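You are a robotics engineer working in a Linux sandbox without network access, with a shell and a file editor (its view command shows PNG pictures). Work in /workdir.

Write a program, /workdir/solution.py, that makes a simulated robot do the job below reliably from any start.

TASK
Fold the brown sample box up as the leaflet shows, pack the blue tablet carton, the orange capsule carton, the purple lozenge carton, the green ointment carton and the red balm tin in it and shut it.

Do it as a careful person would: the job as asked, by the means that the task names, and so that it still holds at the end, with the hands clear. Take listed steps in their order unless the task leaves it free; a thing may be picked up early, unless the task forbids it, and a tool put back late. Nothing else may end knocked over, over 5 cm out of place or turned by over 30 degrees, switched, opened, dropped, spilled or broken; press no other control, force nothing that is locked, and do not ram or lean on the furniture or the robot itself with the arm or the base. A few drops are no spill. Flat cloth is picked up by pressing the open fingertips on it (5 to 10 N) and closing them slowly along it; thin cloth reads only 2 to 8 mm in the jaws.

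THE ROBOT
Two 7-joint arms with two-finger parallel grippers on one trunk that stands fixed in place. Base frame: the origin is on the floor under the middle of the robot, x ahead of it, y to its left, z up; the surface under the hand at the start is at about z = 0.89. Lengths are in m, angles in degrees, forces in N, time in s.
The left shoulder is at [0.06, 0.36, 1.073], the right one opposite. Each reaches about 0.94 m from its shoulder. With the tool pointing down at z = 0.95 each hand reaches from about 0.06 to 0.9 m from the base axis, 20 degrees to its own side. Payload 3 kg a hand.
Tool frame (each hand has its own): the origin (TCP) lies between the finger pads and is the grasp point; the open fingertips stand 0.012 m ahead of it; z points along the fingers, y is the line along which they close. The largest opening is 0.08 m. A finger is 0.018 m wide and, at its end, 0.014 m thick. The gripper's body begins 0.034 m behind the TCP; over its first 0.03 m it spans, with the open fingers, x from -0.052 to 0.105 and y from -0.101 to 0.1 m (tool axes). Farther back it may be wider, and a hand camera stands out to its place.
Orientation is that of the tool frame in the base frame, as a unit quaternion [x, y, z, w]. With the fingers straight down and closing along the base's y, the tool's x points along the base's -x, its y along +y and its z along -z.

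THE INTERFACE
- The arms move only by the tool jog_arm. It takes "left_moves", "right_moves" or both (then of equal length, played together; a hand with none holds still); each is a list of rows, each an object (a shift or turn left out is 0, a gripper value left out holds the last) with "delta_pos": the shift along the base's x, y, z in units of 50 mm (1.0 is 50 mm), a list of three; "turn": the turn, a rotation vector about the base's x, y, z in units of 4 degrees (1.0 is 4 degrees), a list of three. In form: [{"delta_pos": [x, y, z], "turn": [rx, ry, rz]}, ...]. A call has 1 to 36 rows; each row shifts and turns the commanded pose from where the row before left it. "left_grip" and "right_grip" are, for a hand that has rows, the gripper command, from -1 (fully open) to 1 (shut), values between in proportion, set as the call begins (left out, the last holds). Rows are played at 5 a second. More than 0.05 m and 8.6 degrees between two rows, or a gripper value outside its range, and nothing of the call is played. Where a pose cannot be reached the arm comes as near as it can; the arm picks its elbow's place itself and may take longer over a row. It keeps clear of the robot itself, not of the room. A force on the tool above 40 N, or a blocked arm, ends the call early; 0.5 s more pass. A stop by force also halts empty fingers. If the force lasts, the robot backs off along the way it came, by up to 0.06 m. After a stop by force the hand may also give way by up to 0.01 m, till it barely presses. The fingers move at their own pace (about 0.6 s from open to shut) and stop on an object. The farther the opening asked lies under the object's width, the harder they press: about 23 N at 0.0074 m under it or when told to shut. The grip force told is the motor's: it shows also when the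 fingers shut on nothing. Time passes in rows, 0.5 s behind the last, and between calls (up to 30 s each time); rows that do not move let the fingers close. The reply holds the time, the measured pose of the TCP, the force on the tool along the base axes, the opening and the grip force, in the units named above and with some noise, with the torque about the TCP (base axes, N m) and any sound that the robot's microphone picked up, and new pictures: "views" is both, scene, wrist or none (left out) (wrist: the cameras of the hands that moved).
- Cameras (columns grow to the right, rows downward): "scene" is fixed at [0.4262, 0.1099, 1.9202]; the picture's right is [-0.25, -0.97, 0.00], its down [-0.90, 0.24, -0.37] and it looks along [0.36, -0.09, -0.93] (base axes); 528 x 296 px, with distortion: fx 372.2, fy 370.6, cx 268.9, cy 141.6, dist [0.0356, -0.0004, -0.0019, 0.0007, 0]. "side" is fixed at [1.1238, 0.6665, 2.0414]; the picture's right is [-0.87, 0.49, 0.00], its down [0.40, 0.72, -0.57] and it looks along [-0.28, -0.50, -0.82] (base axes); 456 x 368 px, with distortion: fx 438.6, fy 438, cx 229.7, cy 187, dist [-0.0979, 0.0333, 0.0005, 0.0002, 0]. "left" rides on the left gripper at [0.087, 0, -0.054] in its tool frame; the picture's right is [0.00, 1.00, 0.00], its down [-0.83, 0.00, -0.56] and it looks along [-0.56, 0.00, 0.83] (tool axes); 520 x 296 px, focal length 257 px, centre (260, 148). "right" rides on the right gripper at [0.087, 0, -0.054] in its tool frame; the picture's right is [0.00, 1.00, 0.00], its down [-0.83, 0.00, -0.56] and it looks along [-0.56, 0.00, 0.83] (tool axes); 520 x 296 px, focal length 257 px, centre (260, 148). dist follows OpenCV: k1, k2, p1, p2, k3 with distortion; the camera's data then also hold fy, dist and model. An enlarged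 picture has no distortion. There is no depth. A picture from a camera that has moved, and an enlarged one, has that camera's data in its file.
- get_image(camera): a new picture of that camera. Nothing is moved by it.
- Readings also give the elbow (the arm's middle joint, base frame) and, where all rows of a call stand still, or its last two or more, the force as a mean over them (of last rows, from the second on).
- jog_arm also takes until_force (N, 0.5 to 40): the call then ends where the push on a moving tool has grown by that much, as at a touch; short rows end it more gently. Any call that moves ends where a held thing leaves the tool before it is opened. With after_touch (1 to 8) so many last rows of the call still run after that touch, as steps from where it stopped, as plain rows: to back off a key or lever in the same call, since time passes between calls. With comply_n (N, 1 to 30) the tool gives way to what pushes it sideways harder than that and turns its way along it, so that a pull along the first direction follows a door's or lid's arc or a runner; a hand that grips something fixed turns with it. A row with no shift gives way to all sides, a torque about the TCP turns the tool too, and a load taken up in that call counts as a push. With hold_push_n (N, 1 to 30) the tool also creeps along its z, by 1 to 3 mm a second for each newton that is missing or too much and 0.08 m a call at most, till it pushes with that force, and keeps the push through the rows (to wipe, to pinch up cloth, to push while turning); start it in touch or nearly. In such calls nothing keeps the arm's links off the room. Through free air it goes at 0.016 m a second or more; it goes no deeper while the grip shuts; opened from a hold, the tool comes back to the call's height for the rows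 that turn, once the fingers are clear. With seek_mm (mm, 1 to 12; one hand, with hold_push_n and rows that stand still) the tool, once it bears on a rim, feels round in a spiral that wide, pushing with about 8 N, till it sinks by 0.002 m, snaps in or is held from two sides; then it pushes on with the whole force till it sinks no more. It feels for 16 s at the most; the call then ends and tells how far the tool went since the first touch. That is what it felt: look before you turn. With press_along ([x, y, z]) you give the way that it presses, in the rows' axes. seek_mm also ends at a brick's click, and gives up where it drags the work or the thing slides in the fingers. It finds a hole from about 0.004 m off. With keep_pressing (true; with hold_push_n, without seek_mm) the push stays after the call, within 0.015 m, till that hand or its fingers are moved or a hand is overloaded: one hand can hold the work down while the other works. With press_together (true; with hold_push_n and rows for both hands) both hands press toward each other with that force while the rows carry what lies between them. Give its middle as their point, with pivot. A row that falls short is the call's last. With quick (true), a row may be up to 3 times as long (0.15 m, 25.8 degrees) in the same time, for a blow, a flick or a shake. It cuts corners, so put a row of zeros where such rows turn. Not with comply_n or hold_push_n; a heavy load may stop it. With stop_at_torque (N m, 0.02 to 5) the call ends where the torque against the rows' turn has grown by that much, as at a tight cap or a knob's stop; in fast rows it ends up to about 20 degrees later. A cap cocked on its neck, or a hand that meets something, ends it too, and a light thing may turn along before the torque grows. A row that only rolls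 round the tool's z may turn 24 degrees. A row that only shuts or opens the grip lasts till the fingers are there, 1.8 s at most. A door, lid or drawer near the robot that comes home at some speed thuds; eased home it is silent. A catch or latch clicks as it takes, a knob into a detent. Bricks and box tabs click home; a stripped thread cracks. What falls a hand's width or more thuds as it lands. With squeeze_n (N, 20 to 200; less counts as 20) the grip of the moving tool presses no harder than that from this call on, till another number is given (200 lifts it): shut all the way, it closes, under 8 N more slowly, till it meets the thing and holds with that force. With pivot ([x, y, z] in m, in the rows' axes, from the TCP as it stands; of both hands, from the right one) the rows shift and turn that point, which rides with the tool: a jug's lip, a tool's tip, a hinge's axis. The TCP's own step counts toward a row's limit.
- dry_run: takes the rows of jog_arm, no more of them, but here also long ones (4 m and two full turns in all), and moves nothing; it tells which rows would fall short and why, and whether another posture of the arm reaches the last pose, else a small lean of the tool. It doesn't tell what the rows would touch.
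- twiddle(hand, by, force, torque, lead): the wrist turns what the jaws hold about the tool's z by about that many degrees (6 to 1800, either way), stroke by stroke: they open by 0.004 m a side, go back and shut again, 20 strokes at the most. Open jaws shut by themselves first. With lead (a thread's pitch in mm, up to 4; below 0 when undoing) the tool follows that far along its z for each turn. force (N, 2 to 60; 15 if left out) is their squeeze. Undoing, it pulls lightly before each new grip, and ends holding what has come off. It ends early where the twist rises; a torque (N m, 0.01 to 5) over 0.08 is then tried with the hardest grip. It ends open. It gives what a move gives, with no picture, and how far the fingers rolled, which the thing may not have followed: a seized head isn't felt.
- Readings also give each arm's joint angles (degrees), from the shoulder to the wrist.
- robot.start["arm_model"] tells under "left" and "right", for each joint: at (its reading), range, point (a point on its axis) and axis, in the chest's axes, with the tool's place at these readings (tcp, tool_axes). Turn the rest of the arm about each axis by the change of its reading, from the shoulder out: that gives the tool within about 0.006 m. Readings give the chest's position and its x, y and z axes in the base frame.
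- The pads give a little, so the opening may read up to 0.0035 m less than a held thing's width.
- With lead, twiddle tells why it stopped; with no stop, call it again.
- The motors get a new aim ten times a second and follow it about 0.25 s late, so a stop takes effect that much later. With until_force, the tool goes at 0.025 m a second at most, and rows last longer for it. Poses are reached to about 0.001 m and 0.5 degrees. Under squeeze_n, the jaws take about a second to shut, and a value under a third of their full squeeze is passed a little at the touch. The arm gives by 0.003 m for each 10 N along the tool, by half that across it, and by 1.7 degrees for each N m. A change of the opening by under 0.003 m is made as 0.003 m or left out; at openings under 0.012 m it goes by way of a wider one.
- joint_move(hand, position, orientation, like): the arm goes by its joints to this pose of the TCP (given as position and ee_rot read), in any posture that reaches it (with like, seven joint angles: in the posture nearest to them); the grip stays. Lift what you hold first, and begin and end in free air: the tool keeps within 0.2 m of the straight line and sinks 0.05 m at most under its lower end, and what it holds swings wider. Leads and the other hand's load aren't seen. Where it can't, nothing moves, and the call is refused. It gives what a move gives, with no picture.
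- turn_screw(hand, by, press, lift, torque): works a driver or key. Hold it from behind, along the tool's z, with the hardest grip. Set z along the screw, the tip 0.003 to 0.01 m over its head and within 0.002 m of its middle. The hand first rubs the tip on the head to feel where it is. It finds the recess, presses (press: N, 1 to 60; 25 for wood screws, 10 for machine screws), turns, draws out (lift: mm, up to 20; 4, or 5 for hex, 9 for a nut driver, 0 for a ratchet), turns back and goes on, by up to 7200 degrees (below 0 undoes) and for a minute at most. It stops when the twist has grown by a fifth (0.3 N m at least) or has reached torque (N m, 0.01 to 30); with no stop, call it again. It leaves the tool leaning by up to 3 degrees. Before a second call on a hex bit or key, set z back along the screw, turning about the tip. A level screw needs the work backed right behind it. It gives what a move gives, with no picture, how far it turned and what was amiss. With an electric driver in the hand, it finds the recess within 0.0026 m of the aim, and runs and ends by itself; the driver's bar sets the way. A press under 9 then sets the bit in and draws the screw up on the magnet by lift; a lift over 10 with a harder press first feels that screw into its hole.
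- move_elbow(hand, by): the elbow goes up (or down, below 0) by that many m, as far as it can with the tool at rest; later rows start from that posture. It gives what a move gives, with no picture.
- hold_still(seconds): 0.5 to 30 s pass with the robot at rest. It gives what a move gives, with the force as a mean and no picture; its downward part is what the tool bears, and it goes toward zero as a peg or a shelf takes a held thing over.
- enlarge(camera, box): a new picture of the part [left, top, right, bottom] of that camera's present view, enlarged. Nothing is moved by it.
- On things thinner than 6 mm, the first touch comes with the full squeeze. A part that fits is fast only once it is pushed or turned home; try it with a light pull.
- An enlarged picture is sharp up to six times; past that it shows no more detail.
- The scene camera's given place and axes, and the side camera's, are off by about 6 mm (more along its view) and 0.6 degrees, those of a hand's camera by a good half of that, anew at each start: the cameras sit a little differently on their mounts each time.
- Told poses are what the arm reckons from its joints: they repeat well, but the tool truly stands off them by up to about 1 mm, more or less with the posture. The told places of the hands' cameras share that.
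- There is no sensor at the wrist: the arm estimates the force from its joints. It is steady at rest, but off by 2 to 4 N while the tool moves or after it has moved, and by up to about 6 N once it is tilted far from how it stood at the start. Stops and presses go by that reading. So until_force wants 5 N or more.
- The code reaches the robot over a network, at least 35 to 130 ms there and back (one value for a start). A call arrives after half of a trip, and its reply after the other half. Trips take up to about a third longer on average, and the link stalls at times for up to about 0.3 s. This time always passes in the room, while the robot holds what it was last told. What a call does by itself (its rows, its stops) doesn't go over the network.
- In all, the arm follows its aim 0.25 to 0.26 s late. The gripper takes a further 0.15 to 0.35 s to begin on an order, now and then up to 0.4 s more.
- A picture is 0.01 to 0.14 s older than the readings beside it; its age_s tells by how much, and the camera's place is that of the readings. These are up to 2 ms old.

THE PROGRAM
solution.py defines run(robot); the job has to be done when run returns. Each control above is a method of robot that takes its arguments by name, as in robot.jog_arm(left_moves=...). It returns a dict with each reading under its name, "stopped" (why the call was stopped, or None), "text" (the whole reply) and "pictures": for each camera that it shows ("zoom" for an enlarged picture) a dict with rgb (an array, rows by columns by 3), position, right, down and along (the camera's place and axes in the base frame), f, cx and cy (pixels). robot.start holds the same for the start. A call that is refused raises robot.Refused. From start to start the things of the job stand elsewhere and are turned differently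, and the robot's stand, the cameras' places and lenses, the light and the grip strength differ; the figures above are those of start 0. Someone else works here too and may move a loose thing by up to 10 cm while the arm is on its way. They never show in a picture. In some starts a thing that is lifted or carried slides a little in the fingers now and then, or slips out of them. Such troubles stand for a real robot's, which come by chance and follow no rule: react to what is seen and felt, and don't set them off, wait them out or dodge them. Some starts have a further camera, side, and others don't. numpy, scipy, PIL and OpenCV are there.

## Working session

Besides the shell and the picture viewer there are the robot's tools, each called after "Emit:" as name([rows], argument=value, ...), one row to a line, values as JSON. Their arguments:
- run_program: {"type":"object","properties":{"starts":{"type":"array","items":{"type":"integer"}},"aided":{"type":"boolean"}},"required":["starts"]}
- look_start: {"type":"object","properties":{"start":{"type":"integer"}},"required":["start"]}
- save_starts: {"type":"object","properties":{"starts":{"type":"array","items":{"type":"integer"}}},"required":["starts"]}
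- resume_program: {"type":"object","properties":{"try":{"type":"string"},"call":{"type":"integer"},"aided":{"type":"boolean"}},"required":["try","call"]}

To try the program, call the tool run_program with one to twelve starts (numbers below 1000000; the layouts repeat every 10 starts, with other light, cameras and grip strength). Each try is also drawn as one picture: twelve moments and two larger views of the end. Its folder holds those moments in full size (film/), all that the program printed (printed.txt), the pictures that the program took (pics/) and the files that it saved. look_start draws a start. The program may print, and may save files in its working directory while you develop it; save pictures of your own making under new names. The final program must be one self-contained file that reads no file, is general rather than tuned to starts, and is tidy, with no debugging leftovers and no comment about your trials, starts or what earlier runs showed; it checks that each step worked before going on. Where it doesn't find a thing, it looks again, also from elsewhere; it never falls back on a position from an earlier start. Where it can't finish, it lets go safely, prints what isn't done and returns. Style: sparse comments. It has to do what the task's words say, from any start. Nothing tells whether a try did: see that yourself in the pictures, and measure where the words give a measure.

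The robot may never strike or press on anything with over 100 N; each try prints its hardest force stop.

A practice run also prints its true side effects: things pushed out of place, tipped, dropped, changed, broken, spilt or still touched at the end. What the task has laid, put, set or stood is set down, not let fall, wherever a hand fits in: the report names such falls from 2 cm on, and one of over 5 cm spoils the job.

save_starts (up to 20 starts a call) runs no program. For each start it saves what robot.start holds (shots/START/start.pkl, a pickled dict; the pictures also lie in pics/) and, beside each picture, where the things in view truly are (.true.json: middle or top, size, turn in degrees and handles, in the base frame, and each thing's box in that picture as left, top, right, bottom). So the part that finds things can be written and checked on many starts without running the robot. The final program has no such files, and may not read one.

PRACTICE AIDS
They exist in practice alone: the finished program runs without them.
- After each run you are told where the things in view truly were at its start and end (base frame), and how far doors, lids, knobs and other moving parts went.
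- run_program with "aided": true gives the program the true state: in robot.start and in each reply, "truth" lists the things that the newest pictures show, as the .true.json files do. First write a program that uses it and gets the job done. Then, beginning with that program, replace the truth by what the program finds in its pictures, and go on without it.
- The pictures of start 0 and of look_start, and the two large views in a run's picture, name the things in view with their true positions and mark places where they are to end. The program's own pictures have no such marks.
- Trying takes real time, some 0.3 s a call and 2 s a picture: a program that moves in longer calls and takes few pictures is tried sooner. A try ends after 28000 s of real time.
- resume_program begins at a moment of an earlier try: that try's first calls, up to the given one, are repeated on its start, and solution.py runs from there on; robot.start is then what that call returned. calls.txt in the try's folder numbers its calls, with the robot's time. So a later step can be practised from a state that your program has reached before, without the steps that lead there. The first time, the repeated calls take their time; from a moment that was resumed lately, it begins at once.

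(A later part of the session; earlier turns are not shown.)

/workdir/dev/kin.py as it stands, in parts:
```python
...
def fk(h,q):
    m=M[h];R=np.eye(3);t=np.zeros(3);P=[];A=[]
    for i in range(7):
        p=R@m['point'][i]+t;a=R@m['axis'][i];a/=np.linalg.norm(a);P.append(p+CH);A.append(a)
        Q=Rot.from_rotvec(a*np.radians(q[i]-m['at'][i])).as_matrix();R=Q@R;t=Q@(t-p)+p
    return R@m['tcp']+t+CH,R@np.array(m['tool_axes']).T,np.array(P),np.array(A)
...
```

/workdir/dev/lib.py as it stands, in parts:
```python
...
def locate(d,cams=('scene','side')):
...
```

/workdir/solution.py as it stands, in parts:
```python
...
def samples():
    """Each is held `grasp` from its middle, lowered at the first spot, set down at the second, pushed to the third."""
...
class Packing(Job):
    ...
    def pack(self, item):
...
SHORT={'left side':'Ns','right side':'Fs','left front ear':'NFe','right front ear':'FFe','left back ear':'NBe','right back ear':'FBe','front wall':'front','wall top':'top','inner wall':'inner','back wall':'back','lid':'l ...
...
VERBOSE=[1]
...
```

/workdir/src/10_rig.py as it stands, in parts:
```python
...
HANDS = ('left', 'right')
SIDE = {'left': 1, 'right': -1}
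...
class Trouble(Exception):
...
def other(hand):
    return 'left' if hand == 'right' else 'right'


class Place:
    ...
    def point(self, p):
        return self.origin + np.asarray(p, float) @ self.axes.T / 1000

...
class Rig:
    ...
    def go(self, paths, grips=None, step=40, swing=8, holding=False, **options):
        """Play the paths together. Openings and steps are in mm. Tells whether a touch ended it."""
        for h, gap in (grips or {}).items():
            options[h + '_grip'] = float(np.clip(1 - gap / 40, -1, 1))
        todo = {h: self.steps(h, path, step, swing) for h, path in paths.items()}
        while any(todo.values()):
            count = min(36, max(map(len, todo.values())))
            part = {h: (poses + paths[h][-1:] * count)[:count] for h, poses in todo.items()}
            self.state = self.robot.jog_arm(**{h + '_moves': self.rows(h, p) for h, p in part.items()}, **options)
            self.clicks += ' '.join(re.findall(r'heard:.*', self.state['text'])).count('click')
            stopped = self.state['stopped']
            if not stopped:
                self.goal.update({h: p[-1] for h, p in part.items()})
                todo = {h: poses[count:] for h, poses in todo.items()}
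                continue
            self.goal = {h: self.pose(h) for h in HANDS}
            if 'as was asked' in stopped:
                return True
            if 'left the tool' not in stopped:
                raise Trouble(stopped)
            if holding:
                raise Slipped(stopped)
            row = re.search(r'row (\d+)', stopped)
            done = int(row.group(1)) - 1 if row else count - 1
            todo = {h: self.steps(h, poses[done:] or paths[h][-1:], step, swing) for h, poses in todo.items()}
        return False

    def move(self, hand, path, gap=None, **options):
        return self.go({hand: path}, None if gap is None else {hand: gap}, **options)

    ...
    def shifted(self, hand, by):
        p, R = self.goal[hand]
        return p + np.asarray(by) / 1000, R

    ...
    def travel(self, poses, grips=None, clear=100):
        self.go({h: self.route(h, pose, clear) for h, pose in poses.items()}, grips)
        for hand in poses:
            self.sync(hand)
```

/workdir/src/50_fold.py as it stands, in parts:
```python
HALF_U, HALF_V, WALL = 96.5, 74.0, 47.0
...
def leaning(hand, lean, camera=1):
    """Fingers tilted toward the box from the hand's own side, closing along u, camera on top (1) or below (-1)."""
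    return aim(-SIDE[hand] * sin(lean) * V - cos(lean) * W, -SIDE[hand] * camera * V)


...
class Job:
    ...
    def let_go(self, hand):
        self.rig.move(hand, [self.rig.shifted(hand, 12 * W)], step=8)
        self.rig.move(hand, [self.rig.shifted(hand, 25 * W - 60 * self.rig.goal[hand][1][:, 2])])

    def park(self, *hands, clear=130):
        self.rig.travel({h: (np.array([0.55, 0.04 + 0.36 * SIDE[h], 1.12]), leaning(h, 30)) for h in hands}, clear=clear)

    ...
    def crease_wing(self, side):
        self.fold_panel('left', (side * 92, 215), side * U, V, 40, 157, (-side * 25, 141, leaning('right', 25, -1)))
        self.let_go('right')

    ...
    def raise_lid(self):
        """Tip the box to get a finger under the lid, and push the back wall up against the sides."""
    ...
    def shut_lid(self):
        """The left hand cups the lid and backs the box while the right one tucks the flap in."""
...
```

```bash
cd /workdir; cat src/50_fold.py
```

```text
HALF_U, HALF_V, WALL = 96.5, 74.0, 47.0
WORK = Place(0.62, 0.04, 0)
PACKING = Place(0.625, -0.08, 0)


def leaning(hand, lean, camera=1):
    """Fingers tilted toward the box from the hand's own side, closing along u, camera on top (1) or below (-1)."""
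    return aim(-SIDE[hand] * sin(lean) * V - cos(lean) * W, -SIDE[hand] * camera * V)


def lid_axes(angle):
    """The lid's hinge, its direction and its outward normal when it has been pushed up by that angle."""
    back = min(angle * 0.92, 90)
    hinge = HALF_V * V + 1.5 * W + WALL * (cos(back) * V + sin(back) * W)
    return hinge, cos(angle) * V + sin(angle) * W, sin(angle) * V - cos(angle) * W


class Job:
    def __init__(self, robot):
        self.rig = Rig(robot)
        self.box = None

    def pressing(self, hand, pose, depth):
        """The pose pushed into the table; the arm gives outward under load, which is offset here."""
        p, R = pose
        outward = unit([p[0] - 0.06, p[1] - 0.36 * SIDE[hand], 0])
        return p - (W * depth + outward * 0.15 * max(depth, 0)) / 1000, R

    def holder(self, hand, spot, depth):
        u, v, R = spot
        return self.pressing(hand, self.box.tip(np.array([u, v, 2 + 9 * abs(R[2, 0])]), R), depth)

    def let_go(self, hand):
        self.rig.move(hand, [self.rig.shifted(hand, 12 * W)], step=8)
        self.rig.move(hand, [self.rig.shifted(hand, 25 * W - 60 * self.rig.goal[hand][1][:, 2])])

    def park(self, *hands, clear=130):
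        self.rig.travel({h: (np.array([0.55, 0.04 + 0.36 * SIDE[h], 1.12]), leaning(h, 30)) for h in hands}, clear=clear)

    def hold(self, helper, spot, hand, pose, gap):
        """Bring both hands to their places and pin the card down with the helper's fingertips."""
        self.rig.travel({hand: pose, helper: self.holder(helper, spot, -40)}, {hand: gap, helper: 0})
        self.press(helper, lambda depth: self.holder(helper, spot, depth), 25)

    def press(self, hand, pose_at, force):
        """Press with about that force. Gives the depth that it took."""
        rig = self.rig
        rig.move(hand, [pose_at(-6)], step=20)
        free = rig.force(hand)[2]
        rig.move(hand, [pose_at(9)], step=5)
        depth = np.clip(9 * force / max(rig.force(hand)[2] - free, 1), 9, 16)
        rig.move(hand, [pose_at(depth)], step=5)
        return depth

    def fold_panel(self, hand, hinge, out, cam, length, over, spot):
        """Lift a flat panel by its edge, fold it over to the angle `over` and let the crease set."""
        rig, box, helper = self.rig, self.box, other(hand)
        hinge = np.array([*hinge, 0.0])
        heel_at = length + 4 - 80

        def rolled(roll):
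            return aim(sin(roll) * out - cos(roll) * W, cam)

        def across(roll):
            return cos(roll) * out + sin(roll) * W

        def heel(roll, gap, depth):
            mid = hinge + out * heel_at + W * (3 + max(0, 12 * sin(roll))) + across(roll) * gap / 2
            return self.pressing(hand, box.tip(mid, rolled(roll + 0.5 * (depth > 5))), depth)

        def toe(s, w, roll=-3):
            return box.tip(hinge + out * s + W * w - across(roll) * 40, rolled(roll))

        def face(angle, r):
            return np.array([r * cos(angle) + 1.5 * sin(angle), 1.5 + r * sin(angle) - 1.5 * cos(angle)])

        def span(angle):
            roll = 0
            for _ in range(12):
                d = face(angle, length) - [heel_at, 3 + max(0, 12 * sin(roll))]
                roll = np.degrees(np.arctan2(d[1], d[0])) - 0.25
            return roll, np.linalg.norm(d)

        # One finger presses inside the crease, the other grips the cut edge, and the hand rolls.
        self.hold(helper, spot, hand, heel(-1.8, 80, -30), 80)
        press = self.press(hand, lambda depth: heel(-1.8, 80, depth), 21)
        rig.move(hand, [heel(-1.8, 74, press)], 62, squeeze_n=20)
        gap = rig.grip(hand, 62, 20) + 1
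        LOG(self, 'sq', hand)
        found = hinge + out * ((box.local(rig.pose(hand)[0]) - hinge) @ out + gap / 2 - length)
        print('found', found - hinge)
        hinge, heel_at = hinge + out * (heel_at + 37 + gap / 2 - length), length - gap
        roll, gap = span(25)
        rig.move(hand, [heel(*span(a), press) for a in range(5, 26, 5)], gap - 7)
        LOG(self, 's1', hand, [hand])
        rig.move(hand, [heel(roll, gap, 4), heel(roll, gap, -4)], step=6)
        rig.move(hand, [heel(roll, 76, -4)] * 2, 80)
        # The edge now stands clear of the table, and the pad carries it on round.
        hinge = found
        rig.sync(hand)
        for start, below, stop in ((7, 4.2, 37), (15, 10, 82)):
            rig.move(hand, [toe(length + 7, 14), toe(length + 6, face(start, length)[1] - below)], step=12)
            LOG(self, 'open', hand)
            rig.move(hand, [toe(*face(a, length) - [3, below]) for a in np.arange(start, stop + 1, 5)], step=5)
            LOG(self, 's2', hand, [hand])
        rig.move(hand, [toe(*face(a, length - 12)) for a in np.linspace(90, over, 10)], step=5)
        rig.wait(10)
        LOG(self, 'over', hand)
        rig.move(hand, [toe(*face(a, length - 12)) for a in np.linspace(over, 80, 6)]
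                 + [toe(length / 2, length - 10), toe(length / 2, length + 25)], step=15)
        LOG(self, 'off', hand)

    def fold_sides(self):
        rig = self.rig
        self.fold_panel('right', (-HALF_U, 34), -U, -V, WALL, 148, (25, 108, leaning('left', 25, -1)))
        self.let_go('left')
        self.locate()
        held = np.array([-HALF_U, -10, WALL - 22])
        rig.travel({'right': self.box.tip(held, aim(-W, -V))}, {'right': 40}, clear=80)
        rig.grip('right', 0)
        LOG(self, 'pinch', 'right')
        rig.move('right', [WORK.tip(held, aim(-W, -V))], step=10, swing=2)
        rig.grip('right', 30)
        rig.move('right', [rig.shifted('right', 60 * W)], step=20)
        self.park('right')
        self.locate()
        self.fold_panel('left', (HALF_U, -34), U, V, WALL, 148, (-25, -108, leaning('right', 25, -1)))

    def fold_ears(self, hand, over):
        """The right hand turns the front ears in, the left hand the back ones."""
        rig, helper, end = self.rig, other(hand), SIDE[hand]

        def swung(side, angle, w=22):
            along = cos(angle) * end * V - sin(angle) * side * U
            return self.box.tip(np.array([side * HALF_U, end * 70.5, w]) + 41 * along, aim(-W, along))

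        self.hold(helper, (0, -end * 163 + 11, leaning(helper, 45)), hand, swung(-1, 0, 80), 44)
        for side in (-1, 1):
            rig.travel({hand: swung(side, 0)}, {hand: 44}, clear=80)
            rig.grip(hand, 0)
            LOG(self, 'ear pinch', hand)
            rig.move(hand, [swung(side, a) for a in np.linspace(0, over, 20)[1:]])
            rig.wait(10)
            LOG(self, 'ear over', hand)
            print(rig.state[hand + '_joint angles'])
            rig.move(hand, [swung(side, a) for a in np.linspace(over, 85, 9)[1:]])
            rig.grip(hand, 20)
            rig.move(hand, [rig.shifted(hand, 55 * W)], step=20)
            LOG(self, 'ear off', hand)
        self.let_go(helper)

    def roll_front_wall(self):
        """Tip the box to get a finger under the front wall, roll that over the ears and pinch it home."""
        rig, box = self.rig, self.box
        held = aim(-sin(20) * V - cos(20) * W, V)

        def holding(pitch, depth=0):
            R = turn(U, -pitch)
            p = R @ np.array([-HALF_U, 20 - HALF_V, 27]) + HALF_V * V
            return self.pressing('left', box.tip(p, R @ held), depth)

        def outside(u, wall, top, inner, r):
            p, angle = np.array([u, -HALF_V, 1.5]), 0
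            for bend, length in ((wall, WALL), (top, 7), (inner, r)):
                angle += bend
                p = p + length * (sin(angle) * W - cos(angle) * V)
            return p, -sin(angle) * V - cos(angle) * W

        def pushing(angle, lean=50, off=0):
            past = max(angle - 90, 0)
            p, back = outside(-77, angle - past, 0.75 * past, 0.25 * past, 33)
            R = leaning('right', lean)
            return box.tip(p + back * (1.5 + off + 9 * abs(back @ R[:, 0])), R)

        def astride(inner_pad, gap):
            return box.tip(np.asarray(inner_pad) - gap / 2 * V, aim(-W, -U))

        def nudging(wall, top, inner, off=0):
            p, back = outside(48, wall, top, inner, 38)
            return astride(p + back * (1.5 + off) - 14 * V, 46)

        rig.travel({'left': holding(0), 'right': box.tip(np.array([-77, -200, 9]), leaning('right', 50))},
                   {'left': 36, 'right': 0}, clear=80)
        rig.grip('left', 0)
        LOG(self, 'pinch', 'left')
        rig.move('left', [holding(a) for a in (3, 6, 9)])
        LOG(self, 'pitched', 'right')
        rig.move('right', [box.tip(np.array([-77, -164, 9]), leaning('right', 50))], step=10)
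        rig.go({'left': [holding(a) for a in (6, 3, 0)], 'right': [pushing(a) for a in (13, 17, 22)]})
        rig.move('left', [holding(0, 8)], step=4)
        LOG(self, 'down', 'right')
        rig.move('right', [pushing(a) for a in range(25, 201, 5)])
        LOG(self, 'over', 'right', ['right', 'left'])
        rig.wait(6)
        rig.move('right', [pushing(a) for a in np.linspace(200, 80, 9)[1:]] + [pushing(80, 50, 35)])
        LOG(self, 'off', 'right', ['right', 'left'])

        rig.travel({'right': nudging(45, 45, 8, 12)}, {'right': 46}, clear=120)
        LOG(self, 'near', 'right', ['right', 'left'])
        rig.move('right', [nudging(a, 50, 8) for a in range(45, 91, 5)], step=6)
        LOG(self, 'up', 'right', ['right', 'left'])
        rig.move('right', [nudging(90, 65, 10), astride([48, -41, 52], 46)], step=4)
        self.lock_tabs()
        rig.move('left', [holding(0)], step=4)
        rig.go({h: [rig.goal[h]] for h in HANDS}, {h: 30 for h in HANDS})
        rig.go({h: [rig.shifted(h, 70 * W)] for h in HANDS}, step=20)

    def lock_tabs(self):
        """Swing the inner wall down between the fingers, then push it into the slots with a light grip."""
        rig = self.rig

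        def astride(gap, w):
            return self.box.tip(np.array([48, gap / 2 - 77 + 1.5 * (gap < 12), w]), aim(-W, -U))

        rig.move('right', [astride(41, 32)], 41, step=4, squeeze_n=200)
        rig.clicks = 0
        for gap, w in ((40, 24), (36, 16), (33, 10.5), (29, 7), (23, 7)):
            rig.move('right', [astride(gap, w)] * 2, gap)
        for push in (14, 16, 18):
            rig.move('right', [astride(16, 7)] * 2, 16, squeeze_n=200)
            rig.move('right', [astride(10, 7)] * 2, 0)
            LOG(self, 'shut', 'right', ['right'])
            rig.grip('right', 0, 20)
            rig.move('right', [astride(10, 7 - push)] * 2, step=2)
            LOG(self, 'pushed', 'right', ['right'])
            rig.move('right', [astride(10, 6)], step=5)
            if rig.clicks >= 2:
                return
        raise Trouble('the tabs did not click into their slots')

    def seat_tabs(self):
        def above(depth):
            return self.pressing('right', self.box.tip(np.array([0, -64, 50]), aim(-W, -V)), depth)

        self.rig.travel({'right': above(-20)}, {'right': 70}, clear=80)
        self.rig.move('right', [above(-4), above(16)], step=4)
        self.rig.wait(1)
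        LOG(self, 'seat', 'right', ['right'])
        self.rig.move('right', [above(-5), above(-40)], step=10)

    def carry_by_front_wall(self, place):
        rig = self.rig
        held = np.array([0, -70.5, 25]), aim(-W, -U)
        rig.travel({'right': self.box.tip(*held)}, {'right': 36}, clear=80)
        rig.grip('right', 0)
        LOG(self, 'pinch', 'right')
        rig.move('right', [place.tip(*held)], step=12, swing=2)
        rig.grip('right', 30)
        rig.move('right', [rig.shifted('right', 60 * W)], step=20)

    def crease_flap(self):
        self.fold_panel('left', (45, 259), V, U, 40, 100, (-60, 225, aim(U - W, U)))
        self.let_go('right')

    def crease_wing(self, side):
        self.fold_panel('left', (side * 92, 215), side * U, V, 40, 157, (-side * 25, 141, leaning('right', 25, -1)))
        self.let_go('right')

    def behind_lid(self, angle, s):
        """The left fingertips against the outside of the lid, s from its hinge, with the lid at that angle."""
        hinge, along, out = lid_axes(angle)
        R = leaning('left', 50)
        if angle < 40:
            return self.box.tip(hinge + 138 * along + 1.5 * out - 9 * R[:, 0] + (138 - s) * R[:, 2], R)
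        return self.box.tip(hinge + s * along + out * (1.5 + 9 * abs(out @ R[:, 0])), R)

    def raise_lid(self):
        """Tip the box to get a finger under the lid, and push the back wall up against the sides."""
        rig, box = self.rig, self.box

        def holding(pitch, depth=0):
            R = turn(U, pitch)
            return self.pressing('right', box.tip(R @ np.array([0, 5, 25]) - 75.5 * V, R @ aim(-W, -U)), depth)

        def low(v):
            return box.tip(np.array([0, v, 10]), leaning('left', 50))

        rig.travel({'right': holding(0), 'left': low(305)}, {'right': 36, 'left': 0}, clear=80)
        rig.grip('right', 0)
        rig.move('right', [holding(a) for a in (2, 4, 6)])
        LOG(self, 'pitched', 'left', ['left', 'scene'])
        rig.move('left', [low(254)], step=10)
        LOG(self, 'under', 'left', ['left', 'scene'])
        rig.go({'right': [holding(a) for a in (4, 2, 0)], 'left': [self.behind_lid(a, 132) for a in (9, 11, 13)]})
        rig.move('right', [holding(0, 6)], step=3)
        LOG(self, 'down', 'left', ['left', 'scene'])
        rig.move('left', [self.behind_lid(a, np.interp(a, (13, 45), (132, 115))) for a in range(16, 101, 3)])
        LOG(self, 'up', 'left', ['left', 'right', 'scene'])
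        rig.move('left', [self.behind_lid(a, 115) for a in range(96, 31, -4)])
        rig.move('left', [rig.shifted('left', 70 * V)])
        self.park('left')
        rig.move('right', [holding(0)], step=3)
        rig.move('right', [WORK.tip(np.array([0, -70.5, 25]), aim(-W, -U))], step=10, swing=2)
        rig.grip('right', 30)
        rig.move('right', [rig.shifted('right', 60 * W)], step=20)

    def shut_lid(self):
        """The left hand cups the lid and backs the box while the right one tucks the flap in."""
        rig, box = self.rig, self.box
        R = leaning('right', 62)

        def ahead(v, w):
            """The right fingertips in front of the box, with their upper edge at v, w."""
            return box.tip(np.array([0, v, w]) - 9 * R[:, 0], R)

        def pinning(depth):
            return self.pressing('right', ahead(-70.5 + 18 * cos(62), 50 + 18 * sin(62)), depth)

        def cupping(angle, off=0, back=0):
            tilt = np.interp(angle, (60, 155, 165, 180), (52, 27, 27, 17))
            forward = sin(tilt) * W - cos(tilt) * V
            hinge, along, out = lid_axes(angle)
            p = hinge + np.interp(angle, (70, 145), (115, 70)) * along
            p = p + out * (1.5 + off + 7 * abs(out @ forward)) - 43 * forward
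            heel = (p - 36 * forward) @ V - HALF_V - 1.5
            if angle > 145:
                p = p - along * heel / (along @ V) * np.interp(angle, (145, 155), (0, 1))
            return box.tip(p + back * V, aim(-sin(tilt) * V - cos(tilt) * W, -U))

        def tucking(lid, flap, give):
            hinge, along, _ = lid_axes(lid)
            _, down, out = lid_axes(lid + flap)
            p = hinge + (138 - give) * along + 1.5 * out
            p = p + 40 * down + 11 * R[:, 0] if lid + flap < 242 else p + 29 * down
            return ahead(*p[1:])

        def where(tag):
            LOG(self, tag, 'right', ['left', 'right', 'scene'])
            print(self.box.local(things(rig.robot.get_image(camera='right'))['brown sample box']['centre']))

        rig.travel({'right': pinning(-25), 'left': cupping(52, back=45)}, {'right': 50, 'left': 72}, clear=130)
        self.press('right', pinning, 15)
        rig.move('left', [cupping(a) for a in range(51, 151, 3)], step=12)
        rig.wait(5)
        where('150')
        rig.move('right', [pinning(-6)], step=4)
        rig.move('right', [ahead(-110, 78), tucking(156, 53, -20)], step=12)
        rig.move('left', [cupping(a) for a in range(152, 159, 2)])
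        where('158')
        for flap, give in ((53, 0), (55, 4), (65, 5), (75, 5), (85, 5), (95, 5), (105, 5), (110, 5)):
            rig.move('right', [tucking(156.5, flap, give)], step=3)
            where('flap %d' % flap)
        rig.go({'left': [cupping(a) for a in (160, 162, 164)], 'right': [tucking(157.5, 110, 5), tucking(158.5, 109, 5), tucking(159.5, 108, 5)]})
        where('down')
        for a in (167, 170, 173):
            rig.move('left', [cupping(a)], step=2)
            where('push %d' % a)
        for k in range(3):
            rig.move('right', [rig.shifted('right', -5 * V)], step=2)
            where('back')
        rig.move('right', [ahead(-130, 80)], step=8)
        rig.move('left', [cupping(a) for a in (177, 180)], step=3)
        where('shut')
        rig.wait(10)
        rig.grip('left', 80)
        self.let_go('left')
        where('free')
```

```bash
cd /workdir; cat src/60_pack.py; cat dev/kin.py; cat dev/ortho.py; cat dev/sheet.py
```

```text
class Sample:
    def __init__(self, name, size, hand, grasp, route):
        self.name, self.size, self.hand, self.grasp = name, np.array(size, float), hand, grasp
        self.route = [np.array([*spot, 3.0]) for spot in route]
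        self.place, self.level = None, 0.0


def samples():
    """Each is held `grasp` from its middle, lowered at the first spot, set down at the second, pushed to the third."""
    return [Sample('blue tablet carton', (72, 42, 19), 'right', 0, [(-36, 22), (-42, 29), (-62, 29)]),
            Sample('orange capsule carton', (72, 42, 19), 'right', 0, [(36, 22), (42, 29), (62, 29)]),
            Sample('purple lozenge carton', (66, 38, 18), 'left', 22, [(6, 1), (20, 1), (20, 32)]),
            Sample('green ointment carton', (95, 27, 20), 'left', 30, [(-20, 8), (-22, 8)]),
            Sample('red balm tin', (47, 47, 19), 'right', 0, [(38, -36), (38, -31)])]


STAGES = [Place(0.74, 0.52, 0), Place(0.74, 0.43, 0)]


class Packing(Job):
    def grasp_pose(self, item, place, level, lean):
        z = sin(lean) * U - cos(lean) * W
        return place.tip(np.array([-item.grasp, 0, level + item.bite + 8 * sin(lean)]), aim(z, U))

    def least_lean(self, item):
        for lean in (0, 15, 20, 25, 30, 35, 40, 45):
            if self.rig.stretch(item.hand, self.grasp_pose(item, item.place, item.level, lean)) < 0.712:
                break
        return lean

    def take(self, item, clear=110):
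        rig, hand = self.rig, item.hand
        self.find(item)
        item.bite = 10 if item.level > 2 else 6
        lean = self.least_lean(item)
        p, R = self.grasp_pose(item, item.place, item.level, lean)
        rig.travel({hand: (p - 0.07 * R[:, 2], R)}, {hand: item.size[1] + 16}, clear=clear)
        self.find(item)
        p, R = self.grasp_pose(item, item.place, item.level, lean)
        rig.move(hand, [(p - 0.07 * R[:, 2], R), (p - 0.025 * R[:, 2], R)], step=20)
        hit = rig.move(hand, [(p, R)], step=5, until_force=8)
        LOG(self, 'at %s lean %d hit %d' % (item.name, lean, hit), hand)
        width = rig.grip(hand, 0, 25)
        rig.move(hand, [rig.shifted(hand, 25 * W - 15 * sin(lean) * item.place.axes[:, 0])], step=10, holding=True)
        LOG(self, 'lift', hand, [hand])
        return lean

    def set_down(self, item, pose):
        rig, hand = self.rig, item.hand
        rig.move(hand, [(pose[0] - 0.004 * W, pose[1])], step=2, until_force=5, holding=True)
        LOG(self, 'down', hand)
        rig.grip(hand, item.size[1] + 5)
        rig.move(hand, [rig.shifted(hand, 28 * W)], step=10)

    def bring_near(self, item, stage):
        rig, hand = self.rig, item.hand
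        lean = self.take(item)
        rig.go({hand: rig.route(hand, self.grasp_pose(item, stage, 4, lean), 45)}, step=20, holding=True)
        self.set_down(item, self.grasp_pose(item, stage, 0, lean))

    def pack(self, item):
        rig, hand, box = self.rig, item.hand, self.box
        self.take(item, 230 if hand == 'left' else 110)

        def at(spot, height, yaw=90 * SIDE[hand]):
            return self.grasp_pose(item, Place(*box.point(spot)[:2], box.yaw + yaw), 3 + height, 0)

        if hand == 'left':
            for spot in ((170, 300), (170, 70), (153, -5)):
                rig.go({hand: rig.route(hand, at((spot[0] + item.grasp, spot[1], 0), 56, 0), 0)}, step=25, holding=True)
        rig.go({hand: rig.route(hand, at(item.route[0], 56), 0)}, step=25, holding=True)
        LOG(self, 'over', hand, [hand])
        hit = rig.move(hand, [at(item.route[0], 4), at(item.route[1], 4)], step=5, until_force=7, holding=True)
        LOG(self, 'low hit %d' % hit, hand)
        self.set_down(item, at(item.route[1], 0))
        if len(item.route) > 2:
            start, end = item.route[1:]
            way = unit(end - start)
            reach = (item.size[1] / 2 + 12) * abs(way[0]) + (item.size[0] / 2 + 9) * abs(way[1])
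            R = aim(-W, SIDE[hand] * V)
            behind = start - (reach + 7) * way
            rig.move(hand, [box.tip(behind + 35 * W, R)] * 3, 0)
            hit = rig.move(hand, [box.tip(behind + 6 * W, R), box.tip(end - reach * way + 6 * W, R),
                                  box.tip(end - (reach + 5) * way + 6 * W, R)], step=4, until_force=7)
            LOG(self, 'pushed hit %d' % hit, hand)
        rig.move(hand, [rig.shifted(hand, 90 * W)], step=20)
        self.find(item)
import numpy as np,pickle
from scipy.spatial.transform import Rotation as Rot
M=pickle.load(open('/workdir/shots/0/start.pkl','rb'))['arm_model']; CH=np.array([0,0,1.073])
def fk(h,q):
    m=M[h];R=np.eye(3);t=np.zeros(3);P=[];A=[]
    for i in range(7):
        p=R@m['point'][i]+t;a=R@m['axis'][i];a/=np.linalg.norm(a);P.append(p+CH);A.append(a)
        Q=Rot.from_rotvec(a*np.radians(q[i]-m['at'][i])).as_matrix();R=Q@R;t=Q@(t-p)+p
    return R@m['tcp']+t+CH,R@np.array(m['tool_axes']).T,np.array(P),np.array(A)
def ik(h,p,R,q=None,it=80):
    q=np.array(M[h]['at'] if q is None else q,float);rg=np.array(M[h]['range'])
    for _ in range(it):
        x,X,P,A=fk(h,q);e=np.r_[p-x,0.2*Rot.from_matrix(R@X.T).as_rotvec()]
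        if np.linalg.norm(e)<2e-4:break
        J=np.vstack([np.cross(A,x-P).T,0.2*A.T]);dq=J.T@np.linalg.solve(J@J.T+1e-4*np.eye(6),e)
        dq*=min(1,0.2/np.abs(dq).max());q=np.clip(q+np.degrees(dq),rg[:,0],rg[:,1])
    return q,np.linalg.norm(e)
def frame(z,x):
    z=np.array(z,float);z/=np.linalg.norm(z);x=np.array(x,float);x-=z*(x@z);x/=np.linalg.norm(x);return np.column_stack([x,np.cross(z,x),z])
def chk(h,p,R,q0=None):
    q=np.array(M[h]['at'] if q0 is None else q0,float);x,X,_,_=fk(h,q);w=Rot.from_matrix(R@X.T).as_rotvec()
    for f in np.linspace(0,1,9)[1:]: q,e=ik(h,x+(np.array(p)-x)*f,Rot.from_rotvec(w*f).as_matrix()@X,q)
    P=fk(h,q)[2];return q.round(0),round(e*1000,1),round(np.linalg.norm(P[4]-P[0]),3)
if __name__=='__main__':
    for h,p,x in (('right',[0.745,0.01,0.904],[0,-1,0]),('right',[0.745,-0.02,0.904],[0,-1,0]),('left',[0.745,0.05,0.904],[0,1,0]),('left',[0.745,0.22,0.904],[0,1,0])):
        print(h,p,chk(h,p,frame([0,0,-1],x)))
import json,sys,cv2,numpy as np
def cam(path):
    c=json.load(open(path[:-4]+'.json')); c['rgb']=cv2.imread(path)[:,:,::-1].copy(); return c
def proj(c,P):
    d=P-np.array(c['position']); z=d@np.array(c['along']); x=d@np.array(c['right'])/z; y=d@np.array(c['down'])/z
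    k1,k2,p1,p2,k3=c.get('dist') or [0]*5; r=x*x+y*y; g=1+k1*r+k2*r*r+k3*r**3
    x,y=x*g+2*p1*x*y+p2*(r+2*x*x),y*g+p1*(r+2*y*y)+2*p2*x*y
    return np.stack([c['cx']+c['f']*x,c['cy']+c.get('fy',c['f'])*y],-1)
def ortho(c,x0,x1,y0,y1,res,z=0.89):
    X,Y=np.meshgrid(np.arange(x1,x0,-res),np.arange(y1,y0,-res),indexing='ij')
    p=proj(c,np.stack([X,Y,X*0+z],-1)).astype(np.float32)
    return cv2.remap(c['rgb'],p[...,0],p[...,1],cv2.INTER_CUBIC)
if __name__=='__main__':
    T=[]
    for s in range(10,20):
        import glob; c=cam(sorted(glob.glob(f'runs/038_start{s}/pics/*_scene.png'))[-1]); o=ortho(c,0.45,1.15,-0.7,0.9,0.0025)
        for y in np.arange(-0.6,0.9,0.2):
            for x in np.arange(0.5,1.15,0.1): cv2.circle(o,(int((0.9-y)/0.0025),int((1.15-x)/0.0025)),1,(255,0,0),-1)
        T.append(o)
    cv2.imwrite('view/s.png',np.vstack([np.hstack(T[i:i+2]) for i in range(0,10,2)])[:,:,::-1])
import sys,glob
from PIL import Image,ImageDraw
run=sorted(glob.glob('/workdir/runs/*'))[-1] if sys.argv[1]=='last' else '/workdir/runs/'+sys.argv[1]
cols=int(sys.argv[2]); fs=[f for a in sys.argv[3:] for f in sorted(glob.glob(f'{run}/{a}.png'))]
ims=[Image.open(f) for f in fs]
W=max(i.size[0] for i in ims);H=max(i.size[1] for i in ims)
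M=Image.new('RGB',(W*cols,H*((len(ims)+cols-1)//cols)))
for k,(i,f) in enumerate(zip(ims,fs)):
    i=i.convert('RGB');ImageDraw.Draw(i).text((3,3),f.split('/')[-1][:-4],fill=(255,0,0)); M.paste(i,((k%cols)*W,(k//cols)*H))
M.save('/workdir/view/s.png');print(run,M.size)
```

```bash
cd /workdir; cat runs/045_start33/printed.txt | tail -40; tail -15 runs/045_start33/calls.txt | cut -c1-250; cat runs/046_start33/printed.txt
```

```text
  open t=476 | L [ 45 265   3] e[0 0 0] F[-2  0  2] o79.8 g0 | R [-60 224   9] e[ 1  1 11] F[-3 -2 26] o0.0 g25 |  
   ! jog_arm stops so far: 1, the hardest at 40 N
  s2 t=478 | L [ 46 251  20] e[ 1  3 -3] F[-2  5 -2] o80.0 g1 | R [-60 224   9] e[ 1  1 11] F[-3 -2 26] o0.0 g26 | Ns=89.5 Fs=89.2 NBe=84.7 FBe=84.6 flap=30.3 
   ! jog_arm stops so far: 1, the hardest at 40 N
  open t=480 | L [ 46 265   3] e[1 1 0] F[0 1 2] o79.8 g0 | R [-60 224   9] e[ 1  1 11] F[-2 -2 26] o0.0 g25 |  
   ! jog_arm stops so far: 1, the hardest at 40 N
  s2 t=484 | L [ 46 226  35] e[1 2 2] F[-2  5  5] o80.0 g1 | R [-60 224  10] e[ 1  0 11] F[-3 -3 26] o0.0 g25 | Ns=89.5 Fs=89.2 NBe=84.7 FBe=84.6 flap=76.9 
   ! jog_arm stops so far: 1, the hardest at 40 N
   ! hold_still stops so far: 1, the hardest at 40 N
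  over t=497 | L [ 47 217  32] e[2 2 0] F[0 2 1] o80.0 g1 | R [-60 224  10] e[ 1  0 11] F[-3 -3 26] o0.0 g25 |  
   ! jog_arm stops so far: 1, the hardest at 40 N
  off t=499 | L [ 46 239  67] e[1 1 0] F[ 0  0 -2] o79.8 g0 | R [-60 224  10] e[ 1  0 11] F[-3 -3 26] o0.0 g25 |  
   ! jog_arm stops so far: 1, the hardest at 40 N
   ! jog_arm stops so far: 1, the hardest at 40 N
   ! jog_arm stops so far: 1, the hardest at 40 N
   ! jog_arm stops so far: 1, the hardest at 40 N
BOX [ 0.6144 -0.085 ] -2.9 tilt 0 Ns=89.5 Fs=89.2 front=89.4 top=89.2 inner=89.9 flap=52.1
   ! jog_arm stops so far: 1, the hardest at 40 N
   ! jog_arm stops so far: 1, the hardest at 40 N
   ! jog_arm stops so far: 1, the hardest at 40 N
   ! jog_arm stops so far: 1, the hardest at 40 N
   ! jog_arm stops so far: 1, the hardest at 40 N
   ! jog_arm stops so far: 1, the hardest at 40 N
   ! jog_arm stops so far: 1, the hardest at 40 N
   ! jog_arm stops so far: 1, the hardest at 40 N
   ! jog_arm stops so far: 1, the hardest at 40 N
  sq t=530 | L [-94 214   1] e[ 1 -1  9] F[-4  3 21] o71.6 g18 | R [ 24 141   7] e[ 1  1 14] F[-4  0 25] o0.0 g16 |  
found [1.5103 0.     0.    ]
   ! jog_arm stops so far: 1, the hardest at 40 N
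  s1 t=532 | L [-94 215   2] e[-1 -1  1] F[-5  4 22] o71.2 g18 | R [ 24 141   7] e[ 1  1 14] F[-4  0 25] o0.0 g16 | Ns=89.5 Fs=89.2 NBe=84.7 FBe=84.6 inner=89.9 flap=52.1 Nw=2.5 
   ! jog_arm stops so far: 1, the hardest at 40 N
   ! jog_arm stops so far: 1, the hardest at 40 N
   ! jog_arm stops so far: 1, the hardest at 40 N
  open t=536 | L [-97 215   1] e[-1  0 -1] F[-3  0  4] o79.2 g0 | R [ 25 141   7] e[ 2  1 14] F[-4 -1 25] o0.0 g16 |  
   ! jog_arm stops so far: 1, the hardest at 40 N
  s2 t=538 | L [-90 215   2] e[-10   0 -21] F[-3  0  1] o79.4 g0 | R [ 25 141   7] e[ 2  1 14] F[-4 -1 26] o0.0 g16 | Ns=89.5 Fs=89.2 NBe=84.6 FBe=84.5 inner=89.9 flap=52.1 Nw=1.3 
   ! jog_arm stops so far: 2, the hardest at 45 N
   ! jog_arm stopped in row 4 (left hand): the force on the tool passed its limit at 45 N (the readings are from after the stop); the commanded pose is now the measured one
TROUBLE stopped in row 4 (left hand): the force on the tool passed its limit at 45 N (the readings are from after the stop); the commanded pose is now the measured one
....................................................................................................
260 524.3 s jog_arm
261 525.0 s jog_arm
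262 526.2 s jog_arm
263 527.5 s jog_arm
264 528.3 s jog_arm
265 529.6 s jog_arm
266 530.4 s jog_arm
267 532.0 s jog_arm
268 532.1 s get_image
269 533.8 s jog_arm
270 534.7 s jog_arm
271 536.1 s jog_arm
272 537.5 s jog_arm
273 537.6 s get_image
274 539.1 s jog_arm
clock: 532.0
left_position: [0.5313, 0.134, 0.9034]
left_ee_rot: [0.724, 0.689, 0.013, 0.013]
left_contact_force: [-4.9, 4.7, 22.0]
left_ft_torque: [-0.17, -0.96, -0.03]
left_opening: 0.0712
left_grip_force: 17.5
left_joint angles: [-49.6, 41.3, 76.6, 129.7, -55.4, 52.2, -30.0]
left_elbow: [0.266, 0.477, 1.2979]
right_position: [0.6455, 0.0496, 0.9081]
right_ee_rot: [-0.673, 0.706, 0.148, 0.164]
right_contact_force: [-4.5, 0.0, 25.0]
right_ft_torque: [-0.25, -0.01, 0.01]
right_opening: 0.0
right_grip_force: 16.0
right_joint angles: [56.4, 38.4, -29.0, 96.5, 56.4, 46.1, -91.6]
right_elbow: [0.2329, -0.1719, 1.276]
left joints allow a turn about the tool's z of: [110.0, -50.0]
chest position: [-0.001, -0.0001, 1.073]
chest axes: [[1.0, 0.0, 0.0011], [0.0, 1.0, 0.0], [-0.0011, 0.0, 1.0]]
stops so far: 1, the hardest at 40 N
left hand would fall short: row 1, 2, 3, 4, 5, 6 (row 1: the arm would meet the other arm; short by 0.006 m and 5.0 degrees; another posture of the arm reaches the last pose)
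   ! jog_arm left hand out of reach, approached as far as the arm can: row 1 (row 1: the arm would meet the other arm; short by 0.006 m and 5.0 degrees)
clock: 534.9
left_position: [0.53, 0.1343, 0.9037]
left_ee_rot: [0.726, 0.688, 0.014, 0.015]
left_contact_force: [0.2, 0.0, -1.0]
left_ft_torque: [-0.1, -0.16, -0.1]
left_opening: 0.08
left_grip_force: 0.1
left_joint angles: [-50.0, 40.8, 76.9, 130.3, -55.5, 51.8, -30.0]
left_elbow: [0.2629, 0.4771, 1.3002]
left hand out of reach, approached as far as the arm can: row 1 (row 1: the arm would meet the other arm; short by 0.006 m and 5.0 degrees)
right_position: [0.6463, 0.0492, 0.9081]
right_ee_rot: [-0.672, 0.707, 0.148, 0.164]
right_contact_force: [-4.1, 0.1, 25.7]
right_ft_torque: [-0.34, 0.02, 0.0]
right_opening: 0.0
right_grip_force: 15.8
right_joint angles: [56.4, 38.3, -29.0, 96.5, 56.3, 46.1, -91.6]
right_elbow: [0.2329, -0.1719, 1.276]
left joints allow a turn about the tool's z of: [180.0, -170.0]
chest position: [-0.0005, -0.0, 1.0731]
chest axes: [[1.0, 0.0, 0.0006], [0.0, 1.0, 0.0001], [-0.0006, -0.0001, 1.0]]
stops so far: 1, the hardest at 40 N
left [[-164.0, 164.0], [-99.0, 99.0], [-164.0, 164.0], [6.0, 174.0], [-164.0, 164.0], [-33.0, 179.0], [-209.0, 119.0]]
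right [[-164.0, 164.0], [-99.0, 99.0], [-164.0, 164.0], [6.0, 174.0], [-164.0, 164.0], [-33.0, 179.0], [-209.0, 119.0]]
```

View /workdir/view/blank.png

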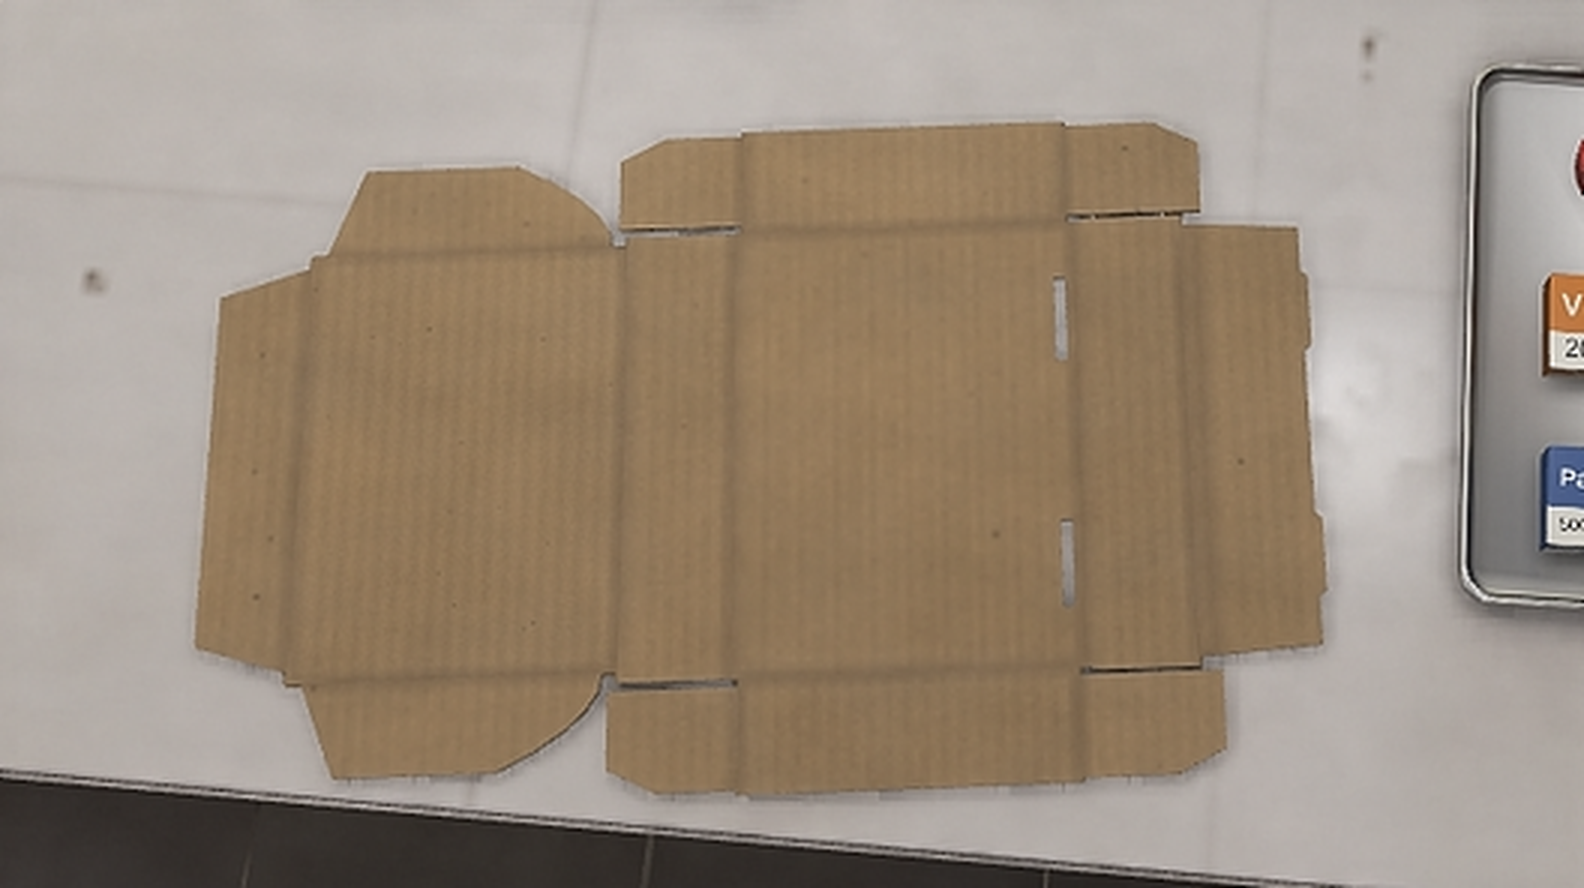

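```bash
cd /workdir; cat > /tmp/a.py <<'E'
import sys; sys.path.insert(0,'dev')
from kin import *
np.set_printoptions(suppress=True,precision=3)
L=fk('left',[-49.6,41.3,76.6,129.7,-55.4,52.2,-30.0]); R=fk('right',[56.4,38.4,-29,96.5,56.4,46.1,-91.6])
print(L[0],R[0]); print(L[2]); print(R[2]); print(L[3]); print(R[3])
E
python3 /tmp/a.py; ls runs/028_start4 runs/045_start33; grep -n "joint\|\[" runs/028_start4/printed.txt | head -5; head -3 runs/045_start33/calls.txt
```

```text
[0.533 0.134 0.903] [0.647 0.049 0.907]
[[0.06  0.36  1.073]
 [0.06  0.36  1.073]
 [0.195 0.519 1.31 ]
 [0.266 0.478 1.298]
 [0.485 0.213 1.108]
 [0.485 0.213 1.108]
 [0.529 0.134 1.003]]
[[ 0.06  -0.36   1.073]
 [ 0.06  -0.36   1.073]
 [ 0.169 -0.197  1.321]
 [ 0.233 -0.172  1.276]
 [ 0.553 -0.033  1.094]
 [ 0.553 -0.033  1.094]
 [ 0.644  0.006  0.997]]
[[ 0.     0.    -1.   ]
 [-0.762  0.648  0.   ]
 [-0.428 -0.503 -0.751]
 [ 0.297  0.707 -0.642]
 [-0.384  0.704  0.597]
 [ 0.888  0.458  0.031]
 [-0.036  0.003  0.999]]
[[ 0.     0.     1.   ]
 [-0.833  0.553  0.   ]
 [ 0.344  0.517  0.784]
 [-0.518  0.801 -0.301]
 [ 0.739  0.242 -0.629]
 [ 0.072  0.9    0.431]
 [ 0.03   0.43  -0.903]]
runs/028_start4:
a.png
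b.png
c.png
calls.txt
film
film.png
g.png
h.png
pics
printed.txt
solution.py

runs/045_start33:
calls.txt
film
film.png
pics
printed.txt
solution.py
truth_0448.pkl
truth_0512.pkl
1:BOX [0.6184 0.037 ] 0.5 tilt 0 NFe=89.6 NBe=84.5 front=89.6 top=76.2 inner=102.6
2:  pinch t=312 | R [ -1 -71  26] e[0 0 0] F[0 2 2] o9.1 g45 | L [-63 356 227] e[0 0 0] F[-2 -1  0] o29.5 g0 | Ns=88.7 Fs=88.7 NBe=84.5 FBe=85.0 front=89.7 top=77.3 inner=103.0 
3:BOX [ 0.6257 -0.0803] 0.3 tilt 0 Ns=88.6 Fs=88.6 NBe=84.5 front=89.5 top=77.3 inner=101.6
4:  sq t=343 | L [ 45 263   2] e[ 2  3 10] F[-2  9 25] o69.0 g18 | R [-60 225   9] e[ 1  1 12] F[-1 -3 23] o0.0 g34 | Ns=88.6 Fs=88.6 NBe=84.5 FBe=85.0 
5:found [ 0.     -0.2761  0.    ]
1 0.1 s get_image
2 0.2 s get_image
3 0.3 s get_image
```

```bash
cd /workdir; python3 - <<'E'
s=open('src/50_fold.py').read()
s=s.replace("(side * 92, 215), side * U, V, 40, 157, (-side * 25, 141,","(side * 92, 223), side * U, V, 40, 157, (-side * 25, 140,")
s=s.replace("(-HALF_U, 34), -U","(-HALF_U, 30), -U").replace("(HALF_U, -34), U","(HALF_U, -30), U")
open('src/50_fold.py','w').write(s)
s=open('src/10_rig.py').read()
s=s.replace("""            stopped = self.state['stopped']
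            if not stopped:
""","""            stopped = self.state['stopped']
            short = re.search(r'out of reach[^(]*\\b%d \\(.*' % count, self.state['text'])
            if short and not stopped:
                print('SHORT', short.group())
            if not stopped:
""")
open('src/10_rig.py','w').write(s)
E
cat > dev/r2.py <<'E'
def run(robot):
    VERBOSE[0]=0
    j=Packing(robot); rig=j.rig
    S=samples()
    def look(clear=200,**want):
        rig.travel({h:(j.box.point(np.array([0,62+SIDE[h]*260,230])),leaning(h,58)) for h in HANDS},{h:80 for h in HANDS},clear=clear)
        j.locate()
        import pickle; pickle.dump(j.T,open('truth_%04d.pkl'%rig.state['clock'],'wb'))
        A={SHORT[k]:t['now'] for k,t in j.T.items() if k in SHORT}
        for k,lo in want.items():
            if A.get(k,lo)<lo: raise Trouble('%s %.0f'%(k,A[k]))
    try:
        rig.move('left',[rig.shifted('left',3*W)]*3,80,squeeze_n=200); j.let_go('left'); j.let_go('right'); j.locate(); look()
        j.crease_wing(-1); look(Nw=80)
        j.crease_wing(1); look(Fw=80)
        j.raise_lid(); look(230)
        for it in S:
            j.park(other(it.hand),clear=230); j.pack(it); look(230)
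        j.park(*HANDS,clear=230)
        j.shut_lid(); look()
    except Trouble as e: print('TROUBLE',e)
E
dev/b.sh r2.py; python3 -c "import ast;ast.parse(open('solution.py').read())"; cat dev/b.sh
```

```text
#!/bin/bash
# dev build: src/[0-9]*.py + aid + run file
cd /workdir; cat src/[0-9]*.py src/aid.py dev/$1 > solution.py; python3 -c "import ast;ast.parse(open('solution.py').read())"
```

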